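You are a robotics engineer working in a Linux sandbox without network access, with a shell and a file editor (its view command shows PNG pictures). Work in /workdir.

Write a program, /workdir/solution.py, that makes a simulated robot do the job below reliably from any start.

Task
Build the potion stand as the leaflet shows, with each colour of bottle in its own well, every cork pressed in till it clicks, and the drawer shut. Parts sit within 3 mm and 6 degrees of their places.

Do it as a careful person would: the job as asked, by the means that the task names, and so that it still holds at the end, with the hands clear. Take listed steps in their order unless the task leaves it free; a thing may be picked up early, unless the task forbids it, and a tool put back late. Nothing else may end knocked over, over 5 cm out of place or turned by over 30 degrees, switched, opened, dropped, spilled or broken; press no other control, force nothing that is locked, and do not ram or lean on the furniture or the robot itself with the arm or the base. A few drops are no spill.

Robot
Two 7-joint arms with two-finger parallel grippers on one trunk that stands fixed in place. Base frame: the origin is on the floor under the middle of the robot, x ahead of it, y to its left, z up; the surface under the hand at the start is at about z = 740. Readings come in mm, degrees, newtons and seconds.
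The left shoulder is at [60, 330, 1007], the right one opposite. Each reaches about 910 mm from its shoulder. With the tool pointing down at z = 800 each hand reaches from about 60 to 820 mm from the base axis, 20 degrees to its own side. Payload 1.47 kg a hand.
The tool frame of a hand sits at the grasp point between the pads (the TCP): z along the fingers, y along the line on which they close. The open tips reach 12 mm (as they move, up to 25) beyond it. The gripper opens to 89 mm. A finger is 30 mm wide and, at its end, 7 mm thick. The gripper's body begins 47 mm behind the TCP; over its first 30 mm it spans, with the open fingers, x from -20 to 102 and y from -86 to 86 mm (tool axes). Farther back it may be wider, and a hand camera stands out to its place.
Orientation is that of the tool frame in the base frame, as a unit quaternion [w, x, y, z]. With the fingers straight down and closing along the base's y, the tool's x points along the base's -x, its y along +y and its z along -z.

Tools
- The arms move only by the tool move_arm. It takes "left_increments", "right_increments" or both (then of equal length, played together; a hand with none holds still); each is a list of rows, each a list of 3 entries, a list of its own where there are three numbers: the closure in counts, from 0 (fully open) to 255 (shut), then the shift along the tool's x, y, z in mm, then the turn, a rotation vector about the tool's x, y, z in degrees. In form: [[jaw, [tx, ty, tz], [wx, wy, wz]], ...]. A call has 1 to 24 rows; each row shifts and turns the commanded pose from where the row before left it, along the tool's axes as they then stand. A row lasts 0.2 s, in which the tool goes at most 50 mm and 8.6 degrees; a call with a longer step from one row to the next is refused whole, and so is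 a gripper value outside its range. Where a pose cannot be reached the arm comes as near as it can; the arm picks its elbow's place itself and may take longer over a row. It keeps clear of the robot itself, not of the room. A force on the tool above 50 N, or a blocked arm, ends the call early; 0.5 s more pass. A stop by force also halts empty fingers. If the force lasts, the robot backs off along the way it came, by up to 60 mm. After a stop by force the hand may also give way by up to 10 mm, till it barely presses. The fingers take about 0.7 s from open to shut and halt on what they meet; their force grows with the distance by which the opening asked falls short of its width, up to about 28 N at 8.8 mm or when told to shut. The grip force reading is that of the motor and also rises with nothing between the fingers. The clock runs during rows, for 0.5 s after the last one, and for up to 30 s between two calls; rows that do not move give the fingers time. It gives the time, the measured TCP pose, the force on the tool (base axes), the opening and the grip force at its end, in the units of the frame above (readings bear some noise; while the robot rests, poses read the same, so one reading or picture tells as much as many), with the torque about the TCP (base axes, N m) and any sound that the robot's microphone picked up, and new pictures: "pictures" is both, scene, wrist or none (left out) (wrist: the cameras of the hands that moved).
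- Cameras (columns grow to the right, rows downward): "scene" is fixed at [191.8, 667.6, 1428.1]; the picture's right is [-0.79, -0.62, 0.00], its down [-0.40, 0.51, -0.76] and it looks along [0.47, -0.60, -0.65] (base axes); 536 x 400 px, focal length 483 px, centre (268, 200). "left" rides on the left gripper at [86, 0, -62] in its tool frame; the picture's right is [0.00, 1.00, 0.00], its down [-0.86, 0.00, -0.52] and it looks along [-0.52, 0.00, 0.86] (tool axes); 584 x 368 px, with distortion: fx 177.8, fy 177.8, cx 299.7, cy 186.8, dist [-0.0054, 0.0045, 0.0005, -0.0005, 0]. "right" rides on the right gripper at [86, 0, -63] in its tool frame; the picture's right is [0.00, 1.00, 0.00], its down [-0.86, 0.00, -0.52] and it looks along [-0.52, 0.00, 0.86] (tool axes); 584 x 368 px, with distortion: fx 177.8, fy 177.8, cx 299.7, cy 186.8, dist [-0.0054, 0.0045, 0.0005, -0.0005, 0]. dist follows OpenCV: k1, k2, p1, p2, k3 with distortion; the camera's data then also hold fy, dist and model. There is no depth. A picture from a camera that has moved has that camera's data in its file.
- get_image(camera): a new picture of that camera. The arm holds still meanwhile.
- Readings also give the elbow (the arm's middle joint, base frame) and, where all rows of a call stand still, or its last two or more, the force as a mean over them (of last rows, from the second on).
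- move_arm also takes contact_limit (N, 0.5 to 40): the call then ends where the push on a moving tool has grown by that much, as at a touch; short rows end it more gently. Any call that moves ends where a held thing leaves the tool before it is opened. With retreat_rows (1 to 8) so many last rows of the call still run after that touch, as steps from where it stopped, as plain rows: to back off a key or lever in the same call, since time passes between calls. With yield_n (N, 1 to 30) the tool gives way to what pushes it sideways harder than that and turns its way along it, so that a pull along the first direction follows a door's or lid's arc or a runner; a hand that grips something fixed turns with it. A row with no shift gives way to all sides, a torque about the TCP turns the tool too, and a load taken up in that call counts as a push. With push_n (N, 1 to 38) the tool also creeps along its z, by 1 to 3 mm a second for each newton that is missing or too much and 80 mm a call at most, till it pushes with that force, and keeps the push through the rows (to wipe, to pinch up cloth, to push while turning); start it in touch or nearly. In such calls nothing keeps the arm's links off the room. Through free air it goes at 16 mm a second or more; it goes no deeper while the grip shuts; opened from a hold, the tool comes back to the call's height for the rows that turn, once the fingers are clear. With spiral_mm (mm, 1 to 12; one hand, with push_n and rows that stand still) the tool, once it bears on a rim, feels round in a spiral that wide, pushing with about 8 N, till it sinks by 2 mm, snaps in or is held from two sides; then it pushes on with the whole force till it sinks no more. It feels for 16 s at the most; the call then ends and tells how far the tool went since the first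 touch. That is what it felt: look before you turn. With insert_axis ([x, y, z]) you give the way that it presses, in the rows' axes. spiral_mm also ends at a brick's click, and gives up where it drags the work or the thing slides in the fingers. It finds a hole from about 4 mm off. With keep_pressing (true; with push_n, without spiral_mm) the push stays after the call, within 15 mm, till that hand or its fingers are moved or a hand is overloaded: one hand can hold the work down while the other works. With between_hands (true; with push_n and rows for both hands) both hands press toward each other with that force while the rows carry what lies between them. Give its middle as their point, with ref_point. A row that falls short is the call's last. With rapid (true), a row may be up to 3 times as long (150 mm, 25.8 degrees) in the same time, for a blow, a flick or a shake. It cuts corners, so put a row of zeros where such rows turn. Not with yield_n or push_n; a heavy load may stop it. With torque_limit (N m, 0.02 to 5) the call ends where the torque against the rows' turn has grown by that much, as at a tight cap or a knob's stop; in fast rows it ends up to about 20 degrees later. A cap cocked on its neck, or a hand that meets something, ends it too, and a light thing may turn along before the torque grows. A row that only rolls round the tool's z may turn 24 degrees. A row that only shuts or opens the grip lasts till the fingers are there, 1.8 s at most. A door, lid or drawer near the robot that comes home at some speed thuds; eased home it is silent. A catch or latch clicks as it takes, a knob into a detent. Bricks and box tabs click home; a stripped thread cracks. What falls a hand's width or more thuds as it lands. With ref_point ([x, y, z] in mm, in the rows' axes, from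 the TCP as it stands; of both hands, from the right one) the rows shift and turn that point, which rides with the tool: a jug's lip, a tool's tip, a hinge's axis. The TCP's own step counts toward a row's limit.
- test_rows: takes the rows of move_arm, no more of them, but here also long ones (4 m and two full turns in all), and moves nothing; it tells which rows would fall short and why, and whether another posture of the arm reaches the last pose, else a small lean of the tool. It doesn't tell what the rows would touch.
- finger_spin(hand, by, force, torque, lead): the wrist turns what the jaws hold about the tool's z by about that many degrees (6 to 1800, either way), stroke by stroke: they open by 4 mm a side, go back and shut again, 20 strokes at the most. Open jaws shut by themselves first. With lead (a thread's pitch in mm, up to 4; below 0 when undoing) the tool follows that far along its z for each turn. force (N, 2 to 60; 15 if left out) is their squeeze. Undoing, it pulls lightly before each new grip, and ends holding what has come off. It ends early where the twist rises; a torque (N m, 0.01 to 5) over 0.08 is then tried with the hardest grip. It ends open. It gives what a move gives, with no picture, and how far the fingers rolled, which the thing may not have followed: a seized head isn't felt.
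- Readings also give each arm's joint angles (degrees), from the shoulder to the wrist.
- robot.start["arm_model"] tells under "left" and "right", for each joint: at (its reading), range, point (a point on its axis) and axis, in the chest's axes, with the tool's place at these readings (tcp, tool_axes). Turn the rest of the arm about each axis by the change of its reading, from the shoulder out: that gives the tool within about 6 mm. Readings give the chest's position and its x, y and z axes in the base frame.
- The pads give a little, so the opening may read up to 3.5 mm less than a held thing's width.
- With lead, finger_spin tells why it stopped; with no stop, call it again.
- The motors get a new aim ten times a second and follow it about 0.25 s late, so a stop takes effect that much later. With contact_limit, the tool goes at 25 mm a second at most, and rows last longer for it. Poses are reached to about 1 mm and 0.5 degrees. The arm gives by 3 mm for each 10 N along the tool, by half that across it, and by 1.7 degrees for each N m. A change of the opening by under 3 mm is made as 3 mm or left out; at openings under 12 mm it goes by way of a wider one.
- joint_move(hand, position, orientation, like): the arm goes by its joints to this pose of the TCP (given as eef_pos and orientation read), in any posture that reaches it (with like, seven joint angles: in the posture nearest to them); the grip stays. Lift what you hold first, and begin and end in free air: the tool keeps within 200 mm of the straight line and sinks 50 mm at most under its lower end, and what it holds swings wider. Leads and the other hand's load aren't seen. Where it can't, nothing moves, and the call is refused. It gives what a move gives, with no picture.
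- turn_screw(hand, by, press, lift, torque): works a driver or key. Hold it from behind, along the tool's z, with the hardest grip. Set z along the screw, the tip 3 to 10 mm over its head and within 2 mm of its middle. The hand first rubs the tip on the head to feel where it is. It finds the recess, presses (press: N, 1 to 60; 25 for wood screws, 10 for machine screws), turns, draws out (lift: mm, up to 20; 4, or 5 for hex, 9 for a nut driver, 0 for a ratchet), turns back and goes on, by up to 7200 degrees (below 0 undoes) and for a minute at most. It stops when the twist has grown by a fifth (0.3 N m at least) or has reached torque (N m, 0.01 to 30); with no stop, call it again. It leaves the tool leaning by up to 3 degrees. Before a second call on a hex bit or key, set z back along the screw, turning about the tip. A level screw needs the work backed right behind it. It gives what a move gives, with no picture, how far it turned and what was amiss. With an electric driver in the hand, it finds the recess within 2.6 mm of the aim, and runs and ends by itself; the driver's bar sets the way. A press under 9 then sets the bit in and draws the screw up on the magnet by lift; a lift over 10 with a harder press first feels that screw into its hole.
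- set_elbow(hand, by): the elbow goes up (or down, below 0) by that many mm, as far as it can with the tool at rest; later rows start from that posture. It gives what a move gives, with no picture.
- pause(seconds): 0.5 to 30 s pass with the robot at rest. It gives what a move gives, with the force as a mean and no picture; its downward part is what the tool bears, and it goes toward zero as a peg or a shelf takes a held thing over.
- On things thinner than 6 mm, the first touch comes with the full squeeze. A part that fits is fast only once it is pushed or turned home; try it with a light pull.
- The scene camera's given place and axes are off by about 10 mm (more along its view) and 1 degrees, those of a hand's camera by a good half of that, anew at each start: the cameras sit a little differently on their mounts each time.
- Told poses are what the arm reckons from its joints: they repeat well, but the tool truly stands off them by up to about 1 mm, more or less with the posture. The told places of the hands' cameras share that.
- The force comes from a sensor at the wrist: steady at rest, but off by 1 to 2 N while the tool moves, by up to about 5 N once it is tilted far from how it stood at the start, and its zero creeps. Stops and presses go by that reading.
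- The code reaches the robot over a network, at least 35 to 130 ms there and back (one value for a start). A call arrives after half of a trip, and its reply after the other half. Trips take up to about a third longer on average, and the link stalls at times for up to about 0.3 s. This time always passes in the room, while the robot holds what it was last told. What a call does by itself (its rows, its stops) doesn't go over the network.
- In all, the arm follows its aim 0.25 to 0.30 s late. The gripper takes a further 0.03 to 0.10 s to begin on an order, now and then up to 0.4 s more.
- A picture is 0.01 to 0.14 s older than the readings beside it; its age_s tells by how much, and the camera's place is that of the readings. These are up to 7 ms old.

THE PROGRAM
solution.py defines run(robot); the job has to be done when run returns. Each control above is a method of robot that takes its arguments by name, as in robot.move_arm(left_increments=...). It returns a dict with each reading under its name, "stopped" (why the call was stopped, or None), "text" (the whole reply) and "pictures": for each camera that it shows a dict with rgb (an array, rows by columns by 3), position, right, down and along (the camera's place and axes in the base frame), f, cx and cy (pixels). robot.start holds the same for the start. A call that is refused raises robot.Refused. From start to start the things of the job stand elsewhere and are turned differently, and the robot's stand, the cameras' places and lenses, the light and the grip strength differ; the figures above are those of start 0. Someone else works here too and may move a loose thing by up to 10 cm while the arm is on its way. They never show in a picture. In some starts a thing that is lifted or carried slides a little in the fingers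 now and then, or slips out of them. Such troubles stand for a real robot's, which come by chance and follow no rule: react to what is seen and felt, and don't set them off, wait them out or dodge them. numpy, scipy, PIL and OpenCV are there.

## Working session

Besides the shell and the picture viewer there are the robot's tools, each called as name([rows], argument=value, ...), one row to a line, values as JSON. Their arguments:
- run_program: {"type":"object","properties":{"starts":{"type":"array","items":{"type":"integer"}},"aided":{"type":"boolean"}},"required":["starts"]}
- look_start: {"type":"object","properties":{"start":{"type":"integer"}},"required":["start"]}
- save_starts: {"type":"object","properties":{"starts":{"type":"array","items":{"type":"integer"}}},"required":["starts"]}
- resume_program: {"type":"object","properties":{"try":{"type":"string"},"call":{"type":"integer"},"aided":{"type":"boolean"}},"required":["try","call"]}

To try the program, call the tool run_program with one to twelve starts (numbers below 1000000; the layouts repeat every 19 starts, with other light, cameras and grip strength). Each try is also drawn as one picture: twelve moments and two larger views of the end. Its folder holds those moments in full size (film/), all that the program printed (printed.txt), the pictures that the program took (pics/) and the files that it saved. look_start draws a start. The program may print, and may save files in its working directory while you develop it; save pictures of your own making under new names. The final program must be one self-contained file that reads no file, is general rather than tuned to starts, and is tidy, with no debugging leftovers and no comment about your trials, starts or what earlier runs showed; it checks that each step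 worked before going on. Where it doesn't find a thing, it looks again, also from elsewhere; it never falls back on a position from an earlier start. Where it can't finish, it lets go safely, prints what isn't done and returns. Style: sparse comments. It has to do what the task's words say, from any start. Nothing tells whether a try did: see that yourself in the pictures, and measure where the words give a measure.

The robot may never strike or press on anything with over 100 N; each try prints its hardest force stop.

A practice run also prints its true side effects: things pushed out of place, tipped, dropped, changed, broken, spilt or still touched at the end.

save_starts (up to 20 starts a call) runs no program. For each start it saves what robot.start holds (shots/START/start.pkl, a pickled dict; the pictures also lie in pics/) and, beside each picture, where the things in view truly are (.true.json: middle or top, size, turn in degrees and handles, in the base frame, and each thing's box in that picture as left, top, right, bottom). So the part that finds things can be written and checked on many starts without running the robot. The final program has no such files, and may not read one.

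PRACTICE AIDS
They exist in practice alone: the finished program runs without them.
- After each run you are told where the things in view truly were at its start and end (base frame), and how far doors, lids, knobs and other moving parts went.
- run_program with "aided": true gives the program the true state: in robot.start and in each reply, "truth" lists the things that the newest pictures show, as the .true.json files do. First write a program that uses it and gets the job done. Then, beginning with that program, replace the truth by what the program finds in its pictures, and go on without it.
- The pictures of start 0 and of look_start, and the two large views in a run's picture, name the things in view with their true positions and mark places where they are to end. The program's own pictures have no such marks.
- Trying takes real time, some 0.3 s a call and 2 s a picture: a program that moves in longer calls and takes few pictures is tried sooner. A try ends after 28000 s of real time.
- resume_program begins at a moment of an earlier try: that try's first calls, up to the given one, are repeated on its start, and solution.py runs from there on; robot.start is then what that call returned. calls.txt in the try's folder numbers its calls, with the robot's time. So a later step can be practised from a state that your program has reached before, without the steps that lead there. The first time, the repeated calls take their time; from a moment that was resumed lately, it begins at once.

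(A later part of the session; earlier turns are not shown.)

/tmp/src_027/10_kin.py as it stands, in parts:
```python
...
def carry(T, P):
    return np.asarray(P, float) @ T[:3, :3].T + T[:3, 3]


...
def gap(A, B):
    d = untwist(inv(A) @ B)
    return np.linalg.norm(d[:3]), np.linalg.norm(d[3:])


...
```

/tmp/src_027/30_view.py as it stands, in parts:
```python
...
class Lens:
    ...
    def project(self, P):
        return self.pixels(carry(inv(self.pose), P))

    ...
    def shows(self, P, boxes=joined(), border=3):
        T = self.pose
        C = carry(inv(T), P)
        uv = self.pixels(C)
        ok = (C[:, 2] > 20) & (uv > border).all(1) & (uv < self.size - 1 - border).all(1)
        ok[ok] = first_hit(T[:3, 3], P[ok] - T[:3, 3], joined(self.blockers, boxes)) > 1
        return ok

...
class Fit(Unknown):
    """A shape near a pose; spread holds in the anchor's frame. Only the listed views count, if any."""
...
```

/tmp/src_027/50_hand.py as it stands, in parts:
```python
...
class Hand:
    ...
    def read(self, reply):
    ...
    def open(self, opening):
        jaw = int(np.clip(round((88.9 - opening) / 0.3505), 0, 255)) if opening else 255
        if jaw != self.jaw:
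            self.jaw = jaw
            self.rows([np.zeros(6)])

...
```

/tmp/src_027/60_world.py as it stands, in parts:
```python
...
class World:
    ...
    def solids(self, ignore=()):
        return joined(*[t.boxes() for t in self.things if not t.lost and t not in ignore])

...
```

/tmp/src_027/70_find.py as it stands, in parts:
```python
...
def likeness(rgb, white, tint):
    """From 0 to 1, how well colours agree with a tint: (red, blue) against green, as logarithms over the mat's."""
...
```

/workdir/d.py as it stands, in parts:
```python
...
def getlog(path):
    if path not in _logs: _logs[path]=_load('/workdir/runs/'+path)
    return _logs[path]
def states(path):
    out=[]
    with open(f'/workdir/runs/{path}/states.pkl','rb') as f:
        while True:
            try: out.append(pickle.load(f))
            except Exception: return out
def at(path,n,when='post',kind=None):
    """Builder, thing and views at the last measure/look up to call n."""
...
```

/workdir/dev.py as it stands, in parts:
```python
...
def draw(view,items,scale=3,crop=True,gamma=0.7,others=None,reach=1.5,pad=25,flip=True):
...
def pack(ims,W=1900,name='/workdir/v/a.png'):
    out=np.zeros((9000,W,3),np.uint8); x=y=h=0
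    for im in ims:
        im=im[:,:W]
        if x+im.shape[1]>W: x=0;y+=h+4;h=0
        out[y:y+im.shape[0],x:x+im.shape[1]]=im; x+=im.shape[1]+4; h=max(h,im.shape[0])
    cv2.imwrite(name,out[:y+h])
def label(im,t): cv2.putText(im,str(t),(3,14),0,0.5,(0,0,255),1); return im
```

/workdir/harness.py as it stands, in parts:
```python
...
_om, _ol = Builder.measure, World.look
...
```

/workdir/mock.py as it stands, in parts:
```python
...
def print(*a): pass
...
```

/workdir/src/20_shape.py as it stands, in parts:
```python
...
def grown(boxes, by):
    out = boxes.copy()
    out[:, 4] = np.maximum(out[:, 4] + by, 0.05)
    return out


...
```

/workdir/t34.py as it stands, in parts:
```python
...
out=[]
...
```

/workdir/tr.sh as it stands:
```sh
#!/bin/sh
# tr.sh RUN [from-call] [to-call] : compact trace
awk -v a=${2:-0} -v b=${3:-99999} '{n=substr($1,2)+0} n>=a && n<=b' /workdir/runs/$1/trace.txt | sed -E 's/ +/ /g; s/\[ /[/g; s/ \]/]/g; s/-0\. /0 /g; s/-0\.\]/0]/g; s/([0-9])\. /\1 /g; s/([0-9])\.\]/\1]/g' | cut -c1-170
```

```bash
cd /workdir && ./tr.sh 028_start9 1224 1290; python - <<'E'
exec(open('d.py').read())
L=getlog('028_start12')
for n,(nm,kw,r) in list(enumerate(L))[1:] if False else [(n,x) for n,x in enumerate(L) if n]:
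    if isinstance(r,dict) and r.get('stopped') and 'contact' not in str(r['stopped']): _bi.print(n,nm,r['stopped'],r.get('left_wrist_force'),r.get('left_eef_pos'),r.get('right_wrist_force'),{k:v for k,v in kw.items() if 'incr' not in k})
E
cat t31.py
```

```text
[1224 1772s] confirm 0.59 33 [-1.3 1.8 0.2 0 -0.1 -0.5]
[1227 1776s] closed 14.8 14.6 [0 0.1 0.3 0.2 -0.1 0.1] [-0.5 -0.6 0.5]
[1228 1778s] insert l tilt60 az20 cam0.9 room8.0 +9
[1233 1786s] watch 3.85 [8.3 42.4 0 76 49.6 89.6 144.9]
[1242 1798s] part [64 65 51 51 39 39 33]
[1242 1798s] measure 0.66 1838 0.5 44 [-0.3 1.2 0.1 -0.1 -0.1 0.1] [-3.4 -0.6 7.8 0.1 15.1 -0.3]
[1246 1802s] part [35 40 58 53 43 38 39]
[1246 1802s] measure 0.62 1981 0.37 36 [-0.1 0.1 0.2 -0.1 0 -0.1] [0.9 0.3 -0.3 -0.1 3.7 0.2]
[1249 1808s] peck [0.1 -0.3 -1 -0.1 0 -0.1] [-0.8 -0.6 0.8] False
[1251 1808s] part [51 66 66 60 59 47 47]
[1251 1808s] measure 0.62 1933 0.57 23 [0 -0.2 0.2 -0.1 -0.1 -0.1] [-2.3 0.1 1.9 0 -0.2 0.1]
[1251 1808s] short [-4.1]
[1253 1812s] shove r tilt0 az-55 cam-0.0 room8.0 +2
[1272 1841s] part [34 63 87]
[1272 1841s] measure 0.73 937 0.41 24 [0.6 -0.3 0.4 0 0.1 -0.3] [0 0.2 -2.8 0.2 0.1 -0.3]
[1273 1843s] watch 3.62 [18.9 -0.9 0 145.1 76.8 55.1 -45.9]
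[1278 1850s] part [33 52 72]
[1278 1850s] measure 0.65 1661 0.54 70 [-0.6 -0.5 0.5 -0.1 0 0] [-5.3 0 -2.4 5.8 1 -0.2]
[1278 1850s] sits cork of the green bottle [-4.8 -0.2 0.7 5.8 0.9 -0.1]
[1278 1850s] watch 2.75 [30 3.7 0 122.8 45.2 47.6 84.3]
[1287 1863s] part [33 73 50]
[1287 1863s] measure 0.57 1547 0.34 65 [0.1 0.4 0.5 -0.1 0 -0.1] [4.5 1.3 -0.4 -6 -0.7 0.1]
[1287 1863s] TROUBLE the cork of the green bottle doesn't sit right
115 joint_move stopped (left hand): the held thing left the tool; the commanded pose is now the measured one [-1.2, -1.1, 0.3] [625.1, 61.1, 916.0] [-0.8, -0.3, 0.1] {'hand': 'left', 'position': [619.3821282276688, 48.674495534464505, 920.5221963755082], 'orientation': [0.21401837931133494, -0.016053330505448906, 0.9766894982106684, 0.004005993213316639], 'like': [25.690156499362587, 19.665438808103325, 4.074427939199144, 106.84272963605036, -25.041607784390727, 34.58211953515188, -130.49243636094025]}
172 move_arm stopped in row 7 (left hand): the force on the tool changed by as much as was asked; the commanded pose now lies on the row's line, as far along as the tool got [-0.6, 0.1, 0.9] [618.3, 48.4, 836.6] [-0.7, -0.3, 0.4] {'contact_limit': 3}
174 move_arm stopped in row 7 (left hand): the force on the tool changed by as much as was asked; the commanded pose now lies on the row's line, as far along as the tool got [-0.2, -0.1, 0.2] [618.0, 48.9, 836.0] [-0.6, -0.2, 0.3] {'contact_limit': 3}
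176 move_arm stopped in row 6 (left hand): the force on the tool changed by as much as was asked; the commanded pose now lies on the row's line, as far along as the tool got [-0.1, -0.2, 0.7] [618.8, 47.2, 837.1] [-0.7, -0.3, 0.4] {'contact_limit': 3}
178 move_arm stopped in row 7 (left hand): the force on the tool changed by as much as was asked; the commanded pose now lies on the row's line, as far along as the tool got [0.0, -0.2, 0.7] [618.8, 48.1, 836.7] [-0.7, -0.3, 0.3] {'contact_limit': 3}
180 move_arm stopped in row 7 (left hand): the force on the tool changed by as much as was asked; the commanded pose now lies on the row's line, as far along as the tool got [0.6, -0.1, 0.6] [617.4, 48.0, 836.6] [-0.7, -0.3, 0.3] {'contact_limit': 3}
182 move_arm stopped in row 7 (left hand): the force on the tool changed by as much as was asked; the commanded pose now lies on the row's line, as far along as the tool got [-0.2, -0.1, 1.0] [618.1, 47.7, 837.0] [-0.7, -0.4, 0.2] {'contact_limit': 3}
187 move_arm stopped in row 7 (left hand): the force on the tool changed by as much as was asked; the commanded pose now lies on the row's line, as far along as the tool got [0.0, -0.1, 1.3] [618.3, 47.4, 837.1] [-0.7, -0.4, 0.3] {'contact_limit': 3}
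189 move_arm stopped in row 7 (left hand): the force on the tool changed by as much as was asked; the commanded pose now lies on the row's line, as far along as the tool got [0.2, -0.2, 1.0] [617.9, 46.8, 837.2] [-0.8, -0.4, 0.4] {'contact_limit': 3}
191 move_arm stopped in row 6 (left hand): the force on the tool changed by as much as was asked; the commanded pose now lies on the row's line, as far along as the tool got [0.2, -0.3, 1.0] [618.6, 48.0, 837.2] [-0.8, -0.3, 0.4] {'contact_limit': 3}
193 move_arm stopped in row 7 (left hand): the force on the tool changed by as much as was asked; the commanded pose now lies on the row's line, as far along as the tool got [-0.2, -0.3, 0.1] [617.4, 48.4, 836.1] [-0.8, -0.3, 0.3] {'contact_limit': 3}
195 move_arm stopped in row 6 (left hand): the force on the tool changed by as much as was asked; the commanded pose now lies on the row's line, as far along as the tool got [-0.1, -0.5, 0.8] [618.6, 47.2, 837.2] [-0.9, -0.2, 0.2] {'contact_limit': 3}
197 move_arm stopped in row 5 (left hand): the force on the tool changed by as much as was asked; the commanded pose now lies on the row's line, as far along as the tool got [-0.3, -0.2, 0.9] [618.5, 48.3, 837.0] [-0.9, -0.3, 0.2] {'contact_limit': 3}
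204 move_arm stopped in row 6 (left hand): the force on the tool changed by as much as was asked; the commanded pose now lies on the row's line, as far along as the tool got [-0.2, -0.3, 0.1] [617.4, 48.4, 836.1] [-0.6, -0.3, 0.3] {'contact_limit': 3}
206 move_arm stopped in row 7 (left hand): the force on the tool changed by as much as was asked; the commanded pose now lies on the row's line, as far along as the tool got [-0.3, -0.4, 0.1] [617.7, 48.1, 835.7] [-0.7, -0.2, 0.3] {'contact_limit': 3}
350 move_arm stopped in row 18 (right hand): the force on the tool changed by as much as was asked; the commanded pose now lies on the row's line, as far along as the tool got [-0.1, -0.6, 0.7] [583.8, 106.6, 917.4] [-0.9, -0.2, 0.7] {'contact_limit': 3}
352 move_arm stopped in row 8 (right hand): the force on the tool changed by as much as was asked; the commanded pose now lies on the row's line, as far along as the tool got [0.0, -0.5, 0.8] [583.8, 106.6, 917.4] [-0.8, -0.3, 0.6] {'contact_limit': 3}
354 move_arm stopped in row 8 (right hand): the force on the tool changed by as much as was asked; the commanded pose now lies on the row's line, as far along as the tool got [-0.1, -0.4, 0.7] [583.8, 106.6, 917.4] [-0.8, -0.3, 0.3] {'contact_limit': 3}
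356 move_arm stopped in row 8 (right hand): the force on the tool changed by as much as was asked; the commanded pose now lies on the row's line, as far along as the tool got [-0.1, -0.5, 0.8] [583.8, 106.6, 917.4] [-0.9, -0.1, 0.2] {'contact_limit': 3}
605 move_arm stopped in row 17 (left hand): the force on the tool changed by as much as was asked; the commanded pose now lies on the row's line, as far along as the tool got [-0.2, 0.0, 1.5] [573.5, 90.7, 793.5] [-0.5, 0.0, 0.1] {'contact_limit': 2}
629 move_arm stopped in row 17 (left hand): the force on the tool changed by as much as was asked; the commanded pose now lies on the row's line, as far along as the tool got [-0.6, 0.5, 1.8] [575.6, 103.5, 793.4] [-0.4, 0.2, 0.4] {'contact_limit': 2}
656 move_arm stopped in row 17 (left hand): the force on the tool changed by as much as was asked; the commanded pose now lies on the row's line, as far along as the tool got [-1.4, 0.8, 2.9] [574.6, 107.9, 793.5] [-0.1, 0.3, 0.2] {'contact_limit': 2}
684 move_arm stopped in row 17 (left hand): the force on the tool changed by as much as was asked; the commanded pose now lies on the row's line, as far along as the tool got [-1.0, 0.1, 1.5] [575.3, 109.5, 793.6] [0.0, 0.5, 0.1] {'contact_limit': 2}
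686 move_arm stopped in row 13 (left hand): the force on the tool changed by as much as was asked; the commanded pose now lies on the row's line, as far along as the tool got [-1.8, 0.1, 6.2] [546.1, 125.7, 792.8] [0.0, 0.4, 0.1] {'contact_limit': 10}
706 move_arm stopped in row 17 (left hand): the force on the tool changed by as much as was asked; the commanded pose now lies on the row's line, as far along as the tool got [-0.4, 0.3, 1.7] [572.6, 106.3, 793.6] [0.1, 0.2, 0.0] {'contact_limit': 2}
731 move_arm stopped in row 17 (left hand): the force on the tool changed by as much as was asked; the commanded pose now lies on the row's line, as far along as the tool got [-0.4, 0.7, 1.6] [573.9, 109.1, 793.9] [0.0, 0.3, 0.3] {'contact_limit': 2}
733 move_arm stopped in row 11 (left hand): the force on the tool changed by as much as was asked; the commanded pose now lies on the row's line, as far along as the tool got [-0.6, -0.1, 5.5] [550.7, 121.3, 793.4] [-0.1, 0.0, 0.1] {'contact_limit': 10}
755 move_arm stopped in row 17 (left hand): the force on the tool changed by as much as was asked; the commanded pose now lies on the row's line, as far along as the tool got [-0.6, 0.4, 1.7] [573.2, 107.9, 793.9] [-0.2, 0.1, 0.2] {'contact_limit': 2}
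774 move_arm stopped in row 17 (left hand): the force on the tool changed by as much as was asked; the commanded pose now lies on the row's line, as far along as the tool got [-0.5, 0.6, 1.8] [571.2, 105.8, 793.8] [-0.1, 0.0, 0.3] {'contact_limit': 2}
802 move_arm stopped in row 17 (left hand): the force on the tool changed by as much as was asked; the commanded pose now lies on the row's line, as far along as the tool got [-0.5, 0.7, 1.6] [572.7, 106.2, 793.8] [-0.2, 0.1, 0.7] {'contact_limit': 2}
821 move_arm stopped in row 17 (left hand): the force on the tool changed by as much as was asked; the commanded pose now lies on the row's line, as far along as the tool got [-0.4, 0.4, 1.7] [570.7, 104.2, 793.8] [-0.3, 0.0, 0.2] {'contact_limit': 2}
846 move_arm stopped in row 17 (left hand): the force on the tool changed by as much as was asked; the commanded pose now lies on the row's line, as far along as the tool got [-0.4, 0.8, 1.6] [572.5, 106.8, 793.7] [-0.3, 0.0, 0.1] {'contact_limit': 2}
865 move_arm stopped in row 17 (left hand): the force on the tool changed by as much as was asked; the commanded pose now lies on the row's line, as far along as the tool got [-0.4, 0.9, 2.1] [570.0, 104.7, 793.7] [-0.2, 0.0, 0.1] {'contact_limit': 2}
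887 move_arm stopped in row 17 (left hand): the force on the tool changed by as much as was asked; the commanded pose now lies on the row's line, as far along as the tool got [-0.7, 0.7, 2.8] [570.9, 105.5, 793.8] [-0.3, -0.1, 0.0] {'contact_limit': 2}
889 move_arm stopped in row 10 (left hand): the force on the tool passed its limit at 50 N (the readings are from after the stop); the commanded pose is now the measured one [-1.3, 1.6, 3.9] [554.8, 121.1, 793.4] [-0.3, 0.0, 0.2] {'contact_limit': 10}
901 move_arm stopped in row 17 (left hand): the force on the tool changed by as much as was asked; the commanded pose now lies on the row's line, as far along as the tool got [-0.6, 0.5, 2.8] [570.6, 105.5, 793.7] [-0.3, -0.1, 0.1] {'contact_limit': 2}
903 move_arm stopped in row 11 (left hand): the force on the tool changed by as much as was asked; the commanded pose now lies on the row's line, as far along as the tool got [0.1, 0.6, 1.5] [553.5, 123.5, 795.4] [-0.1, -0.1, 0.1] {'contact_limit': 10}
1007 move_arm stopped in row 10 (left hand): the force on the tool changed by as much as was asked; the commanded pose now lies on the row's line, as far along as the tool got [-0.4, 0.6, 2.7] [639.7, 6.8, 922.5] [-0.1, -0.2, -0.2] {'contact_limit': 3}
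1061 move_arm stopped in row 9 (right hand): the force on the tool changed by as much as was asked; the commanded pose now lies on the row's line, as far along as the tool got [-0.3, 0.4, 2.1] [229.1, 560.9, 1087.2] [0.2, 0.1, 0.8] {'contact_limit': 3}
1111 move_arm stopped in row 10 (right hand): the force on the tool changed by as much as was asked; the commanded pose now lies on the row's line, as far along as the tool got [-0.1, 0.4, 1.7] [582.7, 128.0, 883.1] [-0.2, -0.2, 0.8] {'contact_limit': 3}
1171 move_arm stopped in row 9 (right hand): the force on the tool changed by as much as was asked; the commanded pose now lies on the row's line, as far along as the tool got [-0.7, 0.2, 2.0] [230.6, 560.7, 1086.9] [0.0, -0.1, 0.7] {'contact_limit': 3}
exec(open('d.py').read())
run=sys.argv[1]; ims=[]
for n in map(int,sys.argv[3:]):
    b,th,V=at(run,n,'post','measure')
    for v in V:
        items=[(th.shape,th.pose)]+[(h.shape,h.pose) for h in th.hosts]
        ims.append(label(draw(v,items,scale=int(sys.argv[2]),others=b.solids([th,*th.hosts]),pad=22),n))
pack(ims,1500)
```

```bash
cd /workdir && rm -f v/a.png; OMP_NUM_THREADS=1 python t31.py 028_start9 4 1242 1246 1251 1278
```

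```text
(no output)
```

View /workdir/v/a.png

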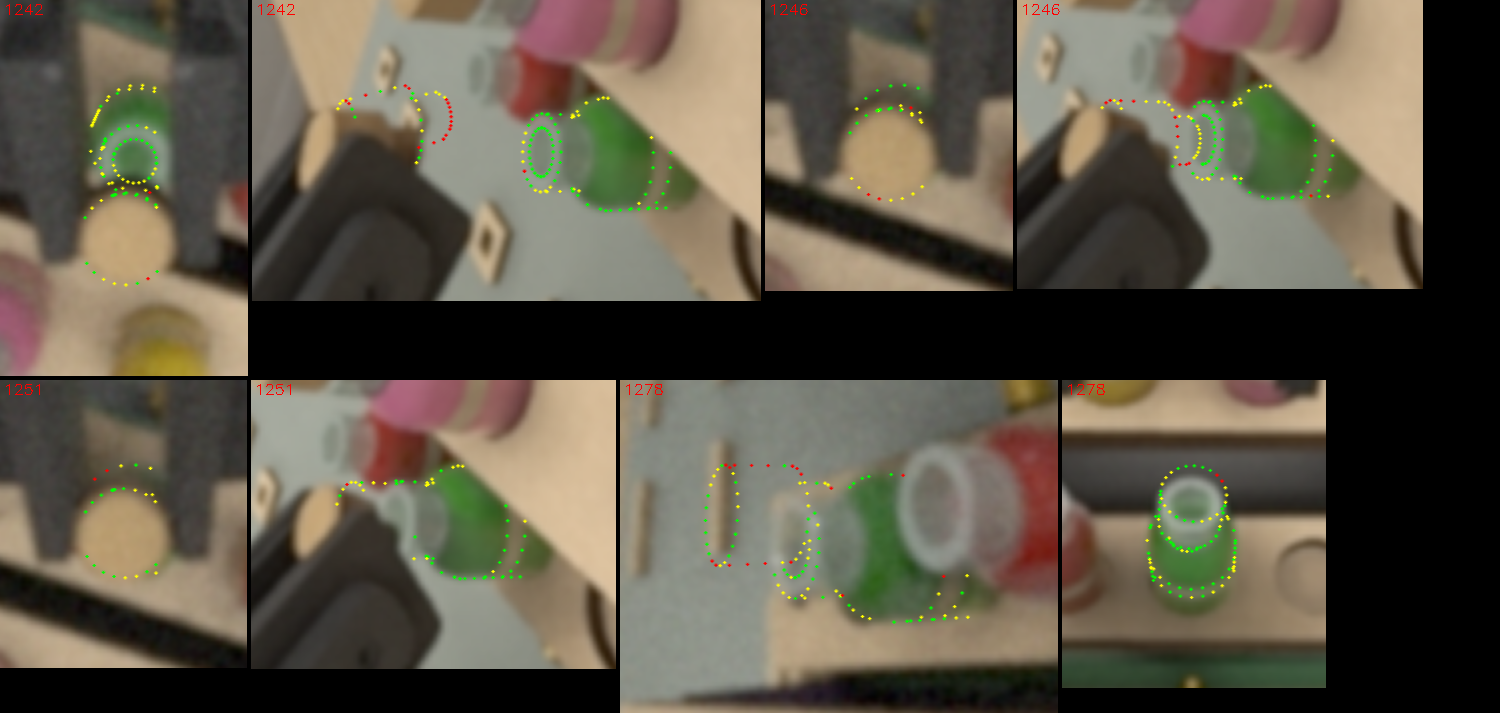

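```bash
cd /workdir && cat src/30_view.py && cat > t61.py <<'E'
exec(open('d.py').read())
import glob
for p in sorted(glob.glob('runs/02[5-8]_*')):
    run=p[5:]
    for S in states(run):
        if S['kind']=='measure' and any(h[4] for h in S['hands']):
            a,b=([p for nm,p,l,pl in S[k] if nm==S['thing']][0] for k in ('pre','post'))
            d=gap(a,b)
            if d[0]>3 or d[1]>7: _bi.print(run,S['n'],S['thing'],(b-a)[:3,3].round(1),round(d[1]))
E
OMP_NUM_THREADS=1 python t61.py
```

```text
# ---------------------------------------------------------------- pictures

class Unknown:
    """A small rigid motion to be estimated, with the spread expected of it."""

    def __init__(self, spread):
        self.x, self.spread = np.zeros(6), np.array(spread, float)


class Lens:
    """A camera at a place: what it would show, without a picture."""

    def __init__(self, picture, told, mount, blockers, wobble=(0.6, 0.12)):
        self.told, self.mount, self.blockers = told, mount, blockers
        self.wobble = Unknown(np.repeat(wobble, 3))
        self.focal = np.array([picture["f"], picture.get("fy", picture["f"])])
        self.centre = np.array([picture["cx"], picture["cy"]])
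        self.dist = np.array(picture.get("dist", np.zeros(5)), float)
        self.size = np.array(picture["rgb"].shape[1::-1])

    @property
    def pose(self):
        return self.told @ twist(self.mount.x) @ twist(self.wobble.x)

    def pixels(self, C):
        """Pixels of points given in the camera's frame."""
        z = np.maximum(C[..., 2], 1.0)
        x, y = np.clip(C[..., 0] / z, -2.5, 2.5), np.clip(C[..., 1] / z, -2.5, 2.5)
        k1, k2, p1, p2, k3 = self.dist
        r = x * x + y * y
        g = 1 + r * (k1 + r * (k2 + r * k3))
        bent = [x * g + 2 * p1 * x * y + p2 * (r + 2 * x * x), y * g + p1 * (r + 2 * y * y) + 2 * p2 * x * y]
        return np.stack(bent, -1) * self.focal + self.centre

    def project(self, P):
        return self.pixels(carry(inv(self.pose), P))

    def rays(self, uv):
        """Rays of unit depth through pixels, in the base frame."""
        K = np.array([[self.focal[0], 0, self.centre[0]], [0, self.focal[1], self.centre[1]], [0, 0, 1]])
        xy = cv2.undistortPoints(np.float64(uv).reshape(-1, 1, 2), K, self.dist)[:, 0]
        return np.c_[xy, np.ones(len(xy))] @ self.pose[:3, :3].T

    def shows(self, P, boxes=joined(), border=3):
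        T = self.pose
        C = carry(inv(T), P)
        uv = self.pixels(C)
        ok = (C[:, 2] > 20) & (uv > border).all(1) & (uv < self.size - 1 - border).all(1)
        ok[ok] = first_hit(T[:3, 3], P[ok] - T[:3, 3], joined(self.blockers, boxes)) > 1
        return ok

    def outline(self, shape, T, others=joined(), most=None):
        """The edges of a shape that this view shows: points, pixels, normals, brighter side, lengths.

        A normal is one pixel long, or 0.6 mm where that is more: the shapes are no truer than that."""
        eye = self.pose[:3, 3]
        sight = unit(carry(inv(T), eye) - shape.samples[:, 0])
        first, second = np.einsum("nki,ni->kn", shape.samples[:, 2:], sight) > 0
        pick = np.nonzero((first ^ second) | (first & (shape.styles[:, 0] == 0)))[0]
        if most and len(pick) > most:
            pick = pick[np.linspace(0, len(pick) - 1, most).astype(int)]
        boxes = joined(placed(grown(shape.boxes, -0.5), T), others)
        pick = pick[self.shows(carry(T, shape.samples[pick, 0]), boxes)]
        P, step, n1, n2 = (shape.samples[pick] @ T[:3, :3].T).transpose(1, 0, 2)
        P = P + T[:3, 3]
        across = unit(np.cross(step, P - eye))
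        uv, along, aside = self.project(np.array([P, P + step * 0.1, P + across * 0.1]))
        along = (along - uv) * 10
        normal = unit(along[:, ::-1] * (1, -1))
        scale = 10 * ((aside - uv) * normal).sum(1, keepdims=True)
        across, normal = across * np.sign(scale), normal * np.clip(0.6 * np.abs(scale), 1, 4)
        brighter = np.where((first ^ second)[pick], -shape.styles[pick, 1] * np.sign((across * (n1 + n2)).sum(1)),
                            shape.styles[pick, 2] * np.sign((across * (n1 - n2)).sum(1)))
        return P, uv, normal, brighter, np.minimum(np.linalg.norm(along, axis=1) / 3, 1)


def camera_pose(picture):
    axes = np.array([picture[k] for k in ("right", "down", "along")]).T
    return frame(picture["position"], Rotation.from_matrix(axes).as_matrix())


class View(Lens):
    def __init__(self, picture, mount, blockers, wobble=(0.6, 0.12)):
        super().__init__(picture, camera_pose(picture), mount, blockers, wobble)
        rgb = np.float32(picture["rgb"])
        self.image = cv2.GaussianBlur(rgb, (0, 0), 0.6)
        grain = np.median(np.abs(self.image - cv2.GaussianBlur(rgb, (0, 0), 1.5)))
        self.faint = 1.0 + 2.5 * grain

    def edges(self, uv, normal, brighter, reach):
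        """Offsets along the normals to the nearest clear edges, and their strengths from 0 to 1."""
        s = np.arange(-np.ceil(reach) - 1, np.ceil(reach) + 1.1, 0.5)
        line = uv[:, None] + normal[:, None] * s[:, None]
        along = (normal[:, ::-1] * (1, -1))[:, None]
        profile = sum(cv2.remap(self.image, np.float32(line + k * along), None, cv2.INTER_CUBIC,
                                borderMode=cv2.BORDER_REPLICATE) for k in (-0.8, 0, 0.8)) / 3
        slope = profile[:, 2:] - profile[:, :-2]
        g = np.linalg.norm(slope, axis=2) * (slope.sum(2) * brighter[:, None] >= 0)
        left, middle, right, s = g[:, :-2], g[:, 1:-1], g[:, 2:], s[2:-2]
        peak = (middle >= left) & (middle > right)
        merit = peak * np.sqrt(np.maximum(middle - self.faint, 0)) * np.exp(-(s / reach) ** 2)
        best = np.arange(len(uv)), merit.argmax(1)
        a, b, c = left[best], middle[best], right[best]
        offset = s[best[1]] + np.clip(0.25 * (a - c) / np.minimum(a - 2 * b + c, -1e-6), -0.3, 0.3)
        return offset, (merit[best] > 0) * np.clip((b / self.faint - 1) / 2, 0, 1)

    @cached_property
    def nearness(self):
        """For eight directions, how near each pixel is to an edge of that direction."""
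        image = cv2.GaussianBlur(self.image, (0, 0), 0.6)
        gx, gy = (cv2.Sobel(image, cv2.CV_32F, *d, scale=1 / 8) for d in ((1, 0), (0, 1)))
        xx, yy, xy = (gx * gx).sum(2), (gy * gy).sum(2), (gx * gy).sum(2)
        g, angle = np.sqrt(np.hypot(xx - yy, 2 * xy)), np.arctan2(2 * xy, xx - yy) / 2
        v, u = np.float32(np.indices(g.shape))
        ridge = np.all([g >= cv2.remap(g, u + k * np.cos(angle), v + k * np.sin(angle), cv2.INTER_LINEAR)
                        for k in (-1, 1)], 0)
        g = ridge * np.maximum(g - 0.7 * self.faint, 0)
        g = g / (g + 0.5 * self.faint + 0.02 * image.mean(2))
        maps = np.float32([g * np.clip((np.abs(np.cos(angle - a)) - 0.85) / 0.11, 0, 1)
                           for a in np.arange(8) * np.pi / 8])
        for k in range(4):
            kernel = cv2.getStructuringElement(cv2.MORPH_RECT if k % 2 else cv2.MORPH_CROSS, (3, 3))
            maps = np.maximum(maps, [cv2.dilate(m, kernel) * (4 - k) / (5 - k) for m in maps])
        return cv2.GaussianBlur(np.vstack(maps - 0.4 * maps.mean(0)), (0, 0), 0.6).reshape(maps.shape).astype(np.float16)

    def match(self, P, normal, weight):
        """Edge scores of many placings P[k] of the same outline."""
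        u, v = np.clip(np.rint(self.project(P)), 0, self.size - 1).astype(int).transpose(2, 0, 1)
        direction = np.rint(np.arctan2(normal[:, 1], normal[:, 0]) * 8 / np.pi).astype(int) % 8
        return self.nearness[direction, v, u] @ weight


# ---------------------------------------------------------------- fitting shapes to pictures

class Fit(Unknown):
    """A shape near a pose; spread holds in the anchor's frame. Only the listed views count, if any."""

    def __init__(self, shape, pose, spread, anchor=None, views=None):
        super().__init__(spread)
        self.shape, self.guess, self.views = shape, pose, views
        self.anchor = frame(pose[:3, 3]) if anchor is None else anchor
        self.support = self.seen = 0.0

    @property
    def pose(self):
        return self.anchor @ twist(self.x) @ inv(self.anchor) @ self.guess

    def boxes(self):
        return placed(grown(self.shape.boxes, 0.6), self.pose)

    def scatter(self, views, others=joined(), rounds=5, count=300):
        """Random search for the start of the fit."""
        rng = np.random.default_rng(0)
        width = self.spread.copy()
        for _ in range(rounds):
            X = self.x + rng.normal(size=(count, 6)) * width * (np.arange(count) > 0)[:, None]
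            R = self.anchor[:3, :3] @ Rotation.from_rotvec(np.radians(X[:, 3:])).as_matrix()
            score, total = -0.004 * ((X / self.spread) ** 2).sum(1), 1e-9
            matches = np.zeros(count)
            for view in self.views or views:
                P, _, normal, _, weight = view.outline(self.shape, self.pose, others, 250)
                P = carry(inv(self.anchor @ twist(self.x)), P)
                matches += view.match(P @ R.transpose(0, 2, 1) + carry(self.anchor, X[:, None, :3]), normal, weight)
                total += weight.sum()
            elite = X[np.argsort(-score - matches / total)[:count // 15]]
            self.x, width = elite[0], 0.75 * elite.std(0) + 0.2 * width


class Problem:
    """Fits seen in views. Unknown are the fits, the wobble of views that aren't steady and, if asked, the mounts."""

    def __init__(self, views, fits, others=joined(), mounts=False, steady=False):
        self.views, self.fits, self.others = views, fits, others
        cameras = [v.wobble for v in views if not steady] + [v.mount for v in views if mounts]
        self.unknowns = list(dict.fromkeys(fits + cameras))
        self.columns = {u: slice(6 * i, 6 * i + 6) for i, u in enumerate(self.unknowns)}
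        self.prior = np.concatenate([u.spread for u in self.unknowns]) ** -2.0

    def equations(self):
        for view, (i, fit) in product(self.views, enumerate(self.fits)):
            if fit.views and view not in fit.views:
                continue
            around = joined(self.others, *[f.boxes() for f in self.fits if f is not fit])
            P, uv, normal, brighter, length = view.outline(fit.shape, fit.pose, around)
            if not len(P):
                continue
            pull = (((view.project(P + 0.1 * np.eye(3)[:, None]) - uv) * normal).sum(2) / (normal ** 2).sum(1)).T * 10
            J = np.zeros((len(P), len(self.prior)))
            for unknown, T, sign in ((fit, fit.anchor @ twist(fit.x), 1), (view.wobble, view.pose, -1),
                                     (view.mount, view.pose, -1)):
                if unknown in self.columns:
                    lever = np.radians(np.cross(P - T[:3, 3], pull))
                    J[:, self.columns[unknown]] = sign * np.c_[pull @ T[:3, :3], lever @ T[:3, :3]]
            yield view, (uv, normal, brighter), J, length, np.full(len(P), i)

    def solve(self, reaches=(3, 2, 1.5, 1.2)):
        """Robust least squares on the edges. Each fit learns how much of it was seen, and how well it agrees."""
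        for reach in reaches:
            rows = [(*view.edges(*marks, reach), *rest) for view, marks, *rest in self.equations()]
            if not rows:
                return
            offset, strength, J, length, owner = map(np.concatenate, zip(*rows))
            x = np.concatenate([u.x for u in self.unknowns])
            step = np.zeros(len(x))
            for scale in (1.0, 0.6, 0.4, 0.35):
                weight = 4 * strength * length / (1 + ((offset - J @ step) / (scale * reach)) ** 2) ** 2
                normal = J.T @ (J * weight[:, None]) + np.diag(self.prior)
                step = np.linalg.solve(normal, J.T @ (weight * offset) - self.prior * x)
            for u in self.unknowns:
                u.x = u.x + step[self.columns[u]]
        agree = np.minimum(2 * strength, 1) * np.exp(-((offset - J @ step) / 0.8) ** 2)
        for i, fit in enumerate(self.fits):
            fit.seen = length[owner == i].sum()
            fit.support = (agree * length)[owner == i].sum() / (fit.seen + 2)

    def doubt(self, joints, weights):
        """How uncertain the views leave the first fit's place, at the worst of these (point, other fit) pairs."""
        normal = np.diag(self.prior) + sum(J.T @ (J * length[:, None]) for _, _, J, length, _ in self.equations())
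        covariance, worst = np.linalg.inv(normal), 0.0
        for p, other in joints:
            A = np.zeros((3, len(normal)))
            for fit, sign in (self.fits[0], 1), (other, -1):
                R, lever = fit.anchor[:3, :3], p - fit.anchor[:3, 3]
                A[:, self.columns[fit]] = sign * np.c_[R, np.radians(np.cross(R.T, lever)).T]
            worst = max(worst, np.diag(A @ covariance @ A.T) @ weights)
        return np.sqrt(worst)
025_start11 844 cork of the red bottle [ -0.4   0.6 -11.4] 1
025_start13 130 left side [  6.6   2.9 -19.1] 7
025_start15 570 cork of the yellow bottle [ 0.6  0.4 -0. ] 8
025_start15 796 cork of the blue bottle [-0.4  0.2 -1. ] 8
026_start22 854 cork of the blue bottle [-0.4  0.3  0.2] 7
026_start24 158 right side [-2.  -0.5 -2.3] 1
026_start24 162 right side [1.7 0.3 2.7] 0
026_start24 986 cork of the blue bottle [-3.6  0.7  0.4] 2
026_start28 347 drawer [-0.4  0.8 -4.3] 5
026_start28 862 cork of the red bottle [ 0.1  0.2 -0.8] 8
026_start32 877 cork of the blue bottle [-1.2 -0.1 -0.5] 9
026_start33 356 drawer [-0.5  3.7 -0.2] 1
026_start33 570 blue bottle [-0.3  0.4 -3. ] 0
026_start35 225 two-well shelf [ 0.4  2.9 -1.4] 1
026_start35 426 yellow bottle [ 2.9  0.1 -2.1] 1
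026_start37 356 yellow bottle [ 3.7  0.4 -2.3] 10
027_start25 278 sign [-0.2  0.7 -4.3] 1
027_start26 742 cork of the pink bottle [-3.8  0.6 -1.9] 9
027_start26 981 cork of the blue bottle [-2.3 -2.8  1.3] 1
027_start52 886 cork of the blue bottle [-2.7 -1.6  0.5] 1
028_start21 173 right side [ -0.2   0.5 -19.5] 6
028_start21 609 cork of the yellow bottle [-1.8  1.   2.3] 2
028_start9 115 left side [ -3.8  -0.2 -19.7] 8
028_start9 1242 cork of the green bottle [ 4.6  2.3 -4.6] 15
028_start9 1251 cork of the green bottle [-0.3 -0.3 -3. ] 0
028_start9 1525 cork of the red bottle [-2.3  0.9 -2.1] 0
```

```bash
cd /workdir && cat > t62.py <<'E'
exec(open('d.py').read())
def body(shape,n=200):
    rng=np.random.default_rng(0); bx=grown(shape.boxes,-0.8); v=bx[:,4].prod(1)
    I=bx[rng.choice(len(bx),n,p=v/v.sum())]
    return I[:,3]+np.einsum("ni,nij->nj",rng.uniform(-1,1,(n,3))*I[:,4],I[:,:3])
def colour(V,th,T,others):
    P=carry(T,body(th.shape)); out=[]
    for v in V:
        u,w=np.rint(v.project(P[v.shows(P,others)])).astype(int).T
        out.append(likeness(v.image[w,u],v.white,th.tint))
    return out
fits=[]
oi=Fit.__init__
def init(s,*a,**k): oi(s,*a,**k); fits.append(s)
Fit.__init__=init
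ims=[]
for c in sys.argv[1:]:
    run,n=c.split(':'); b,th,V=at(run,int(n),'pre','measure'); it=iter(V); b.look=lambda h:next(it); fits.clear(); pre=th.pose
    with contextlib.redirect_stdout(io.StringIO()): _om(b,th)
    _bi.print(c,th.name)
    for f in [f for f in fits if f.shape is th.shape and (f.anchor is not f.guess)]:
        cs=colour(V,th,f.pose,grown(b.solids([th]),.6))
        _bi.print('  ',(f.pose-pre)[:3,3].round(1),round(gap(f.pose,pre)[1]),f'sup {f.support:.2f} seen {f.seen:.0f}',[(len(x),round(x.mean(),2) if len(x) else 0) for x in cs])
    for v in V: ims.append(label(draw(v,[(th.shape,th.pose)]+[(h.shape,h.pose) for h in th.hosts],scale=3,others=b.solids([th,*th.hosts]),pad=15),c[4:]))
pack(ims,1500)
E
rm -f v/a.png; OMP_NUM_THREADS=1 python t62.py 028_start9:1242 025_start11:844 026_start24:986 027_start26:742 027_start26:981 028_start21:609 028_start9:1525 026_start37:356
```

```text
028_start9:1242 cork of the green bottle
   [-0.3  1.5  0.7] 1 sup 0.00 seen 43 [(190, 0.98), (28, 0.9)]
   [-0.3  1.4  0.6] 1 sup 0.00 seen 44 [(190, 0.98), (28, 0.9)]
   [ 4.5  2.7 -4.6] 15 sup 0.51 seen 45 [(194, 0.98), (125, 0.56)]
   [ 4.6  2.3 -4.6] 15 sup 0.50 seen 44 [(197, 0.98), (126, 0.53)]
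   [  4.3   2.1 -17.3] 1 sup 0.00 seen 60 [(197, 0.98), (200, 0.14)]
   [  8.    3.2 -17.4] 15 sup 0.00 seen 57 [(198, 0.98), (200, 0.09)]
   [  9.4   3.4 -20.1] 16 sup 0.00 seen 52 [(200, 0.98), (200, 0.01)]
025_start11:844 cork of the red bottle
   [-0.1 -0.  -0.1] 1 sup 0.51 seen 48 [(27, 0.98), (197, 0.71)]
   [-0.1 -0.  -0.1] 1 sup 0.52 seen 48 [(27, 0.97), (197, 0.71)]
   [-0.1 -0.1 -0.5] 2 sup 0.51 seen 49 [(24, 0.96), (197, 0.72)]
   [ -0.4   0.6 -11.4] 1 sup 0.74 seen 30 [(35, 0.46), (152, 0.62)]
   [ -0.4   0.6 -11.6] 0 sup 0.73 seen 27 [(35, 0.49), (152, 0.64)]
   [ -1.    0.4 -24.3] 3 sup 0.00 seen 16 [(0, 0), (0, 0)]
   [ -0.5   0.4 -24.2] 2 sup 0.00 seen 15 [(0, 0), (0, 0)]
026_start24:986 cork of the blue bottle
   [1.  0.5 0.3] 1 sup 0.52 seen 62 [(153, 0.84), (197, 0.8)]
   [-3.6  0.7  0.4] 2 sup 0.67 seen 60 [(114, 0.98), (197, 0.82)]
   [-3.9  0.8 -0.1] 1 sup 0.62 seen 60 [(105, 0.98), (197, 0.79)]
   [-3.9  0.8 -0.2] 1 sup 0.62 seen 60 [(105, 0.98), (197, 0.79)]
   [ -1.8  -0.8 -11.4] 9 sup 0.36 seen 59 [(124, 0.4), (198, 0.44)]
   [  3.3  -0.6 -20.1] 1 sup 0.00 seen 78 [(200, 0.0), (200, 0.03)]
   [  0.3   0.1 -33. ] 8 sup 0.00 seen 64 [(191, 0.0), (191, 0.19)]
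027_start26:742 cork of the pink bottle
   [-1.9  0.3  0.2] 1 sup 0.53 seen 39 [(4, 0.86), (197, 0.74)]
   [-3.4  0.5 -2.1] 8 sup 0.64 seen 43 [(2, 0.5), (197, 0.77)]
   [-3.8  0.6 -1.9] 9 sup 0.67 seen 41 [(1, 1.0), (196, 0.77)]
   [  2.1   0.4 -10.5] 1 sup 0.21 seen 50 [(108, 0.42), (197, 0.72)]
   [ -2.    0.  -10.4] 3 sup 0.25 seen 40 [(61, 0.18), (198, 0.72)]
   [ -3.1   0.4 -19.2] 6 sup 0.00 seen 54 [(166, 0.05), (197, 0.42)]
   [ 11.4  -1.  -22.8] 6 sup 0.00 seen 72 [(200, 0.0), (200, 0.31)]
027_start26:981 cork of the blue bottle
   [0.2 0.5 0. ] 2 sup 0.31 seen 62 [(192, 0.91), (198, 0.97)]
   [-2.3 -2.8  1.3] 1 sup 0.69 seen 61 [(178, 0.98), (197, 0.97)]
   [ 0.6  3.6 -5.6] 12 sup 0.43 seen 69 [(190, 0.64), (194, 0.98)]
   [ 0.5  3.5 -5.9] 12 sup 0.00 seen 69 [(191, 0.63), (194, 0.98)]
   [ 1.4  3.3 -5.8] 17 sup 0.44 seen 65 [(195, 0.68), (199, 0.98)]
   [  3.    7.  -18.6] 8 sup 0.00 seen 76 [(200, 0.21), (200, 0.98)]
   [  3.8   8.2 -21.1] 9 sup 0.00 seen 75 [(200, 0.18), (200, 0.98)]
028_start21:609 cork of the yellow bottle
   [-1.8  1.   2.3] 2 sup 0.58 seen 36 [(1, 0.64), (199, 0.94)]
   [-2.1  0.7  2.5] 2 sup 0.56 seen 35 [(1, 0.68), (198, 0.93)]
   [-3.5  3.6 -4.9] 7 sup 0.34 seen 44 [(33, 0.0), (197, 0.88)]
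   [ -6.    5.6 -12.5] 5 sup 0.46 seen 67 [(112, 0.07), (199, 0.76)]
   [ -9.6   8.3 -16.6] 18 sup 0.00 seen 75 [(186, 0.22), (199, 0.74)]
   [ -3.7   3.9 -18.7] 7 sup 0.00 seen 79 [(196, 0.22), (199, 0.73)]
   [ -4.5   3.2 -26.8] 4 sup 0.00 seen 88 [(200, 0.59), (200, 0.72)]
028_start9:1525 cork of the red bottle
   [-2.6  0.8 -1.7] 1 sup 0.59 seen 36 [(23, 0.97), (200, 0.89)]
   [-2.3  0.9 -2.1] 0 sup 0.65 seen 33 [(18, 0.97), (198, 0.88)]
   [-2.1  0.7 -2.4] 2 sup 0.68 seen 31 [(18, 0.97), (200, 0.88)]
   [-2.   0.6 -2.3] 2 sup 0.68 seen 31 [(18, 0.97), (200, 0.88)]
   [ -1.    0.8 -21.7] 8 sup 0.00 seen 62 [(130, 0.0), (200, 0.22)]
   [ -0.6   0.4 -21.6] 6 sup 0.00 seen 61 [(128, 0.0), (200, 0.2)]
   [ -1.7   0.9 -29.5] 7 sup 0.00 seen 77 [(194, 0.03), (200, 0.4)]
026_start37:356 yellow bottle
   [ 0.5  0.1 -0.1] 0 sup 0.34 seen 7 [(1, 0.52), (0, 0)]
   [ 3.7  0.4 -2.3] 10 sup 0.47 seen 10 [(0, 0), (0, 0)]
   [-1.8  0.2 -9.3] 0 sup 0.00 seen 17 [(2, 0.7), (0, 0)]
   [ -3.1   0.3 -15.3] 4 sup 0.00 seen 12 [(1, 0.84), (0, 0)]
   [ -2.7  -0.  -15.5] 3 sup 0.00 seen 10 [(1, 0.84), (0, 0)]
   [ -5.6   0.1 -21.4] 6 sup 0.00 seen 12 [(2, 0.25), (0, 0)]
   [ -8.5  -0.6 -21.9] 8 sup 0.00 seen 18 [(9, 0.14), (0, 0)]
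```

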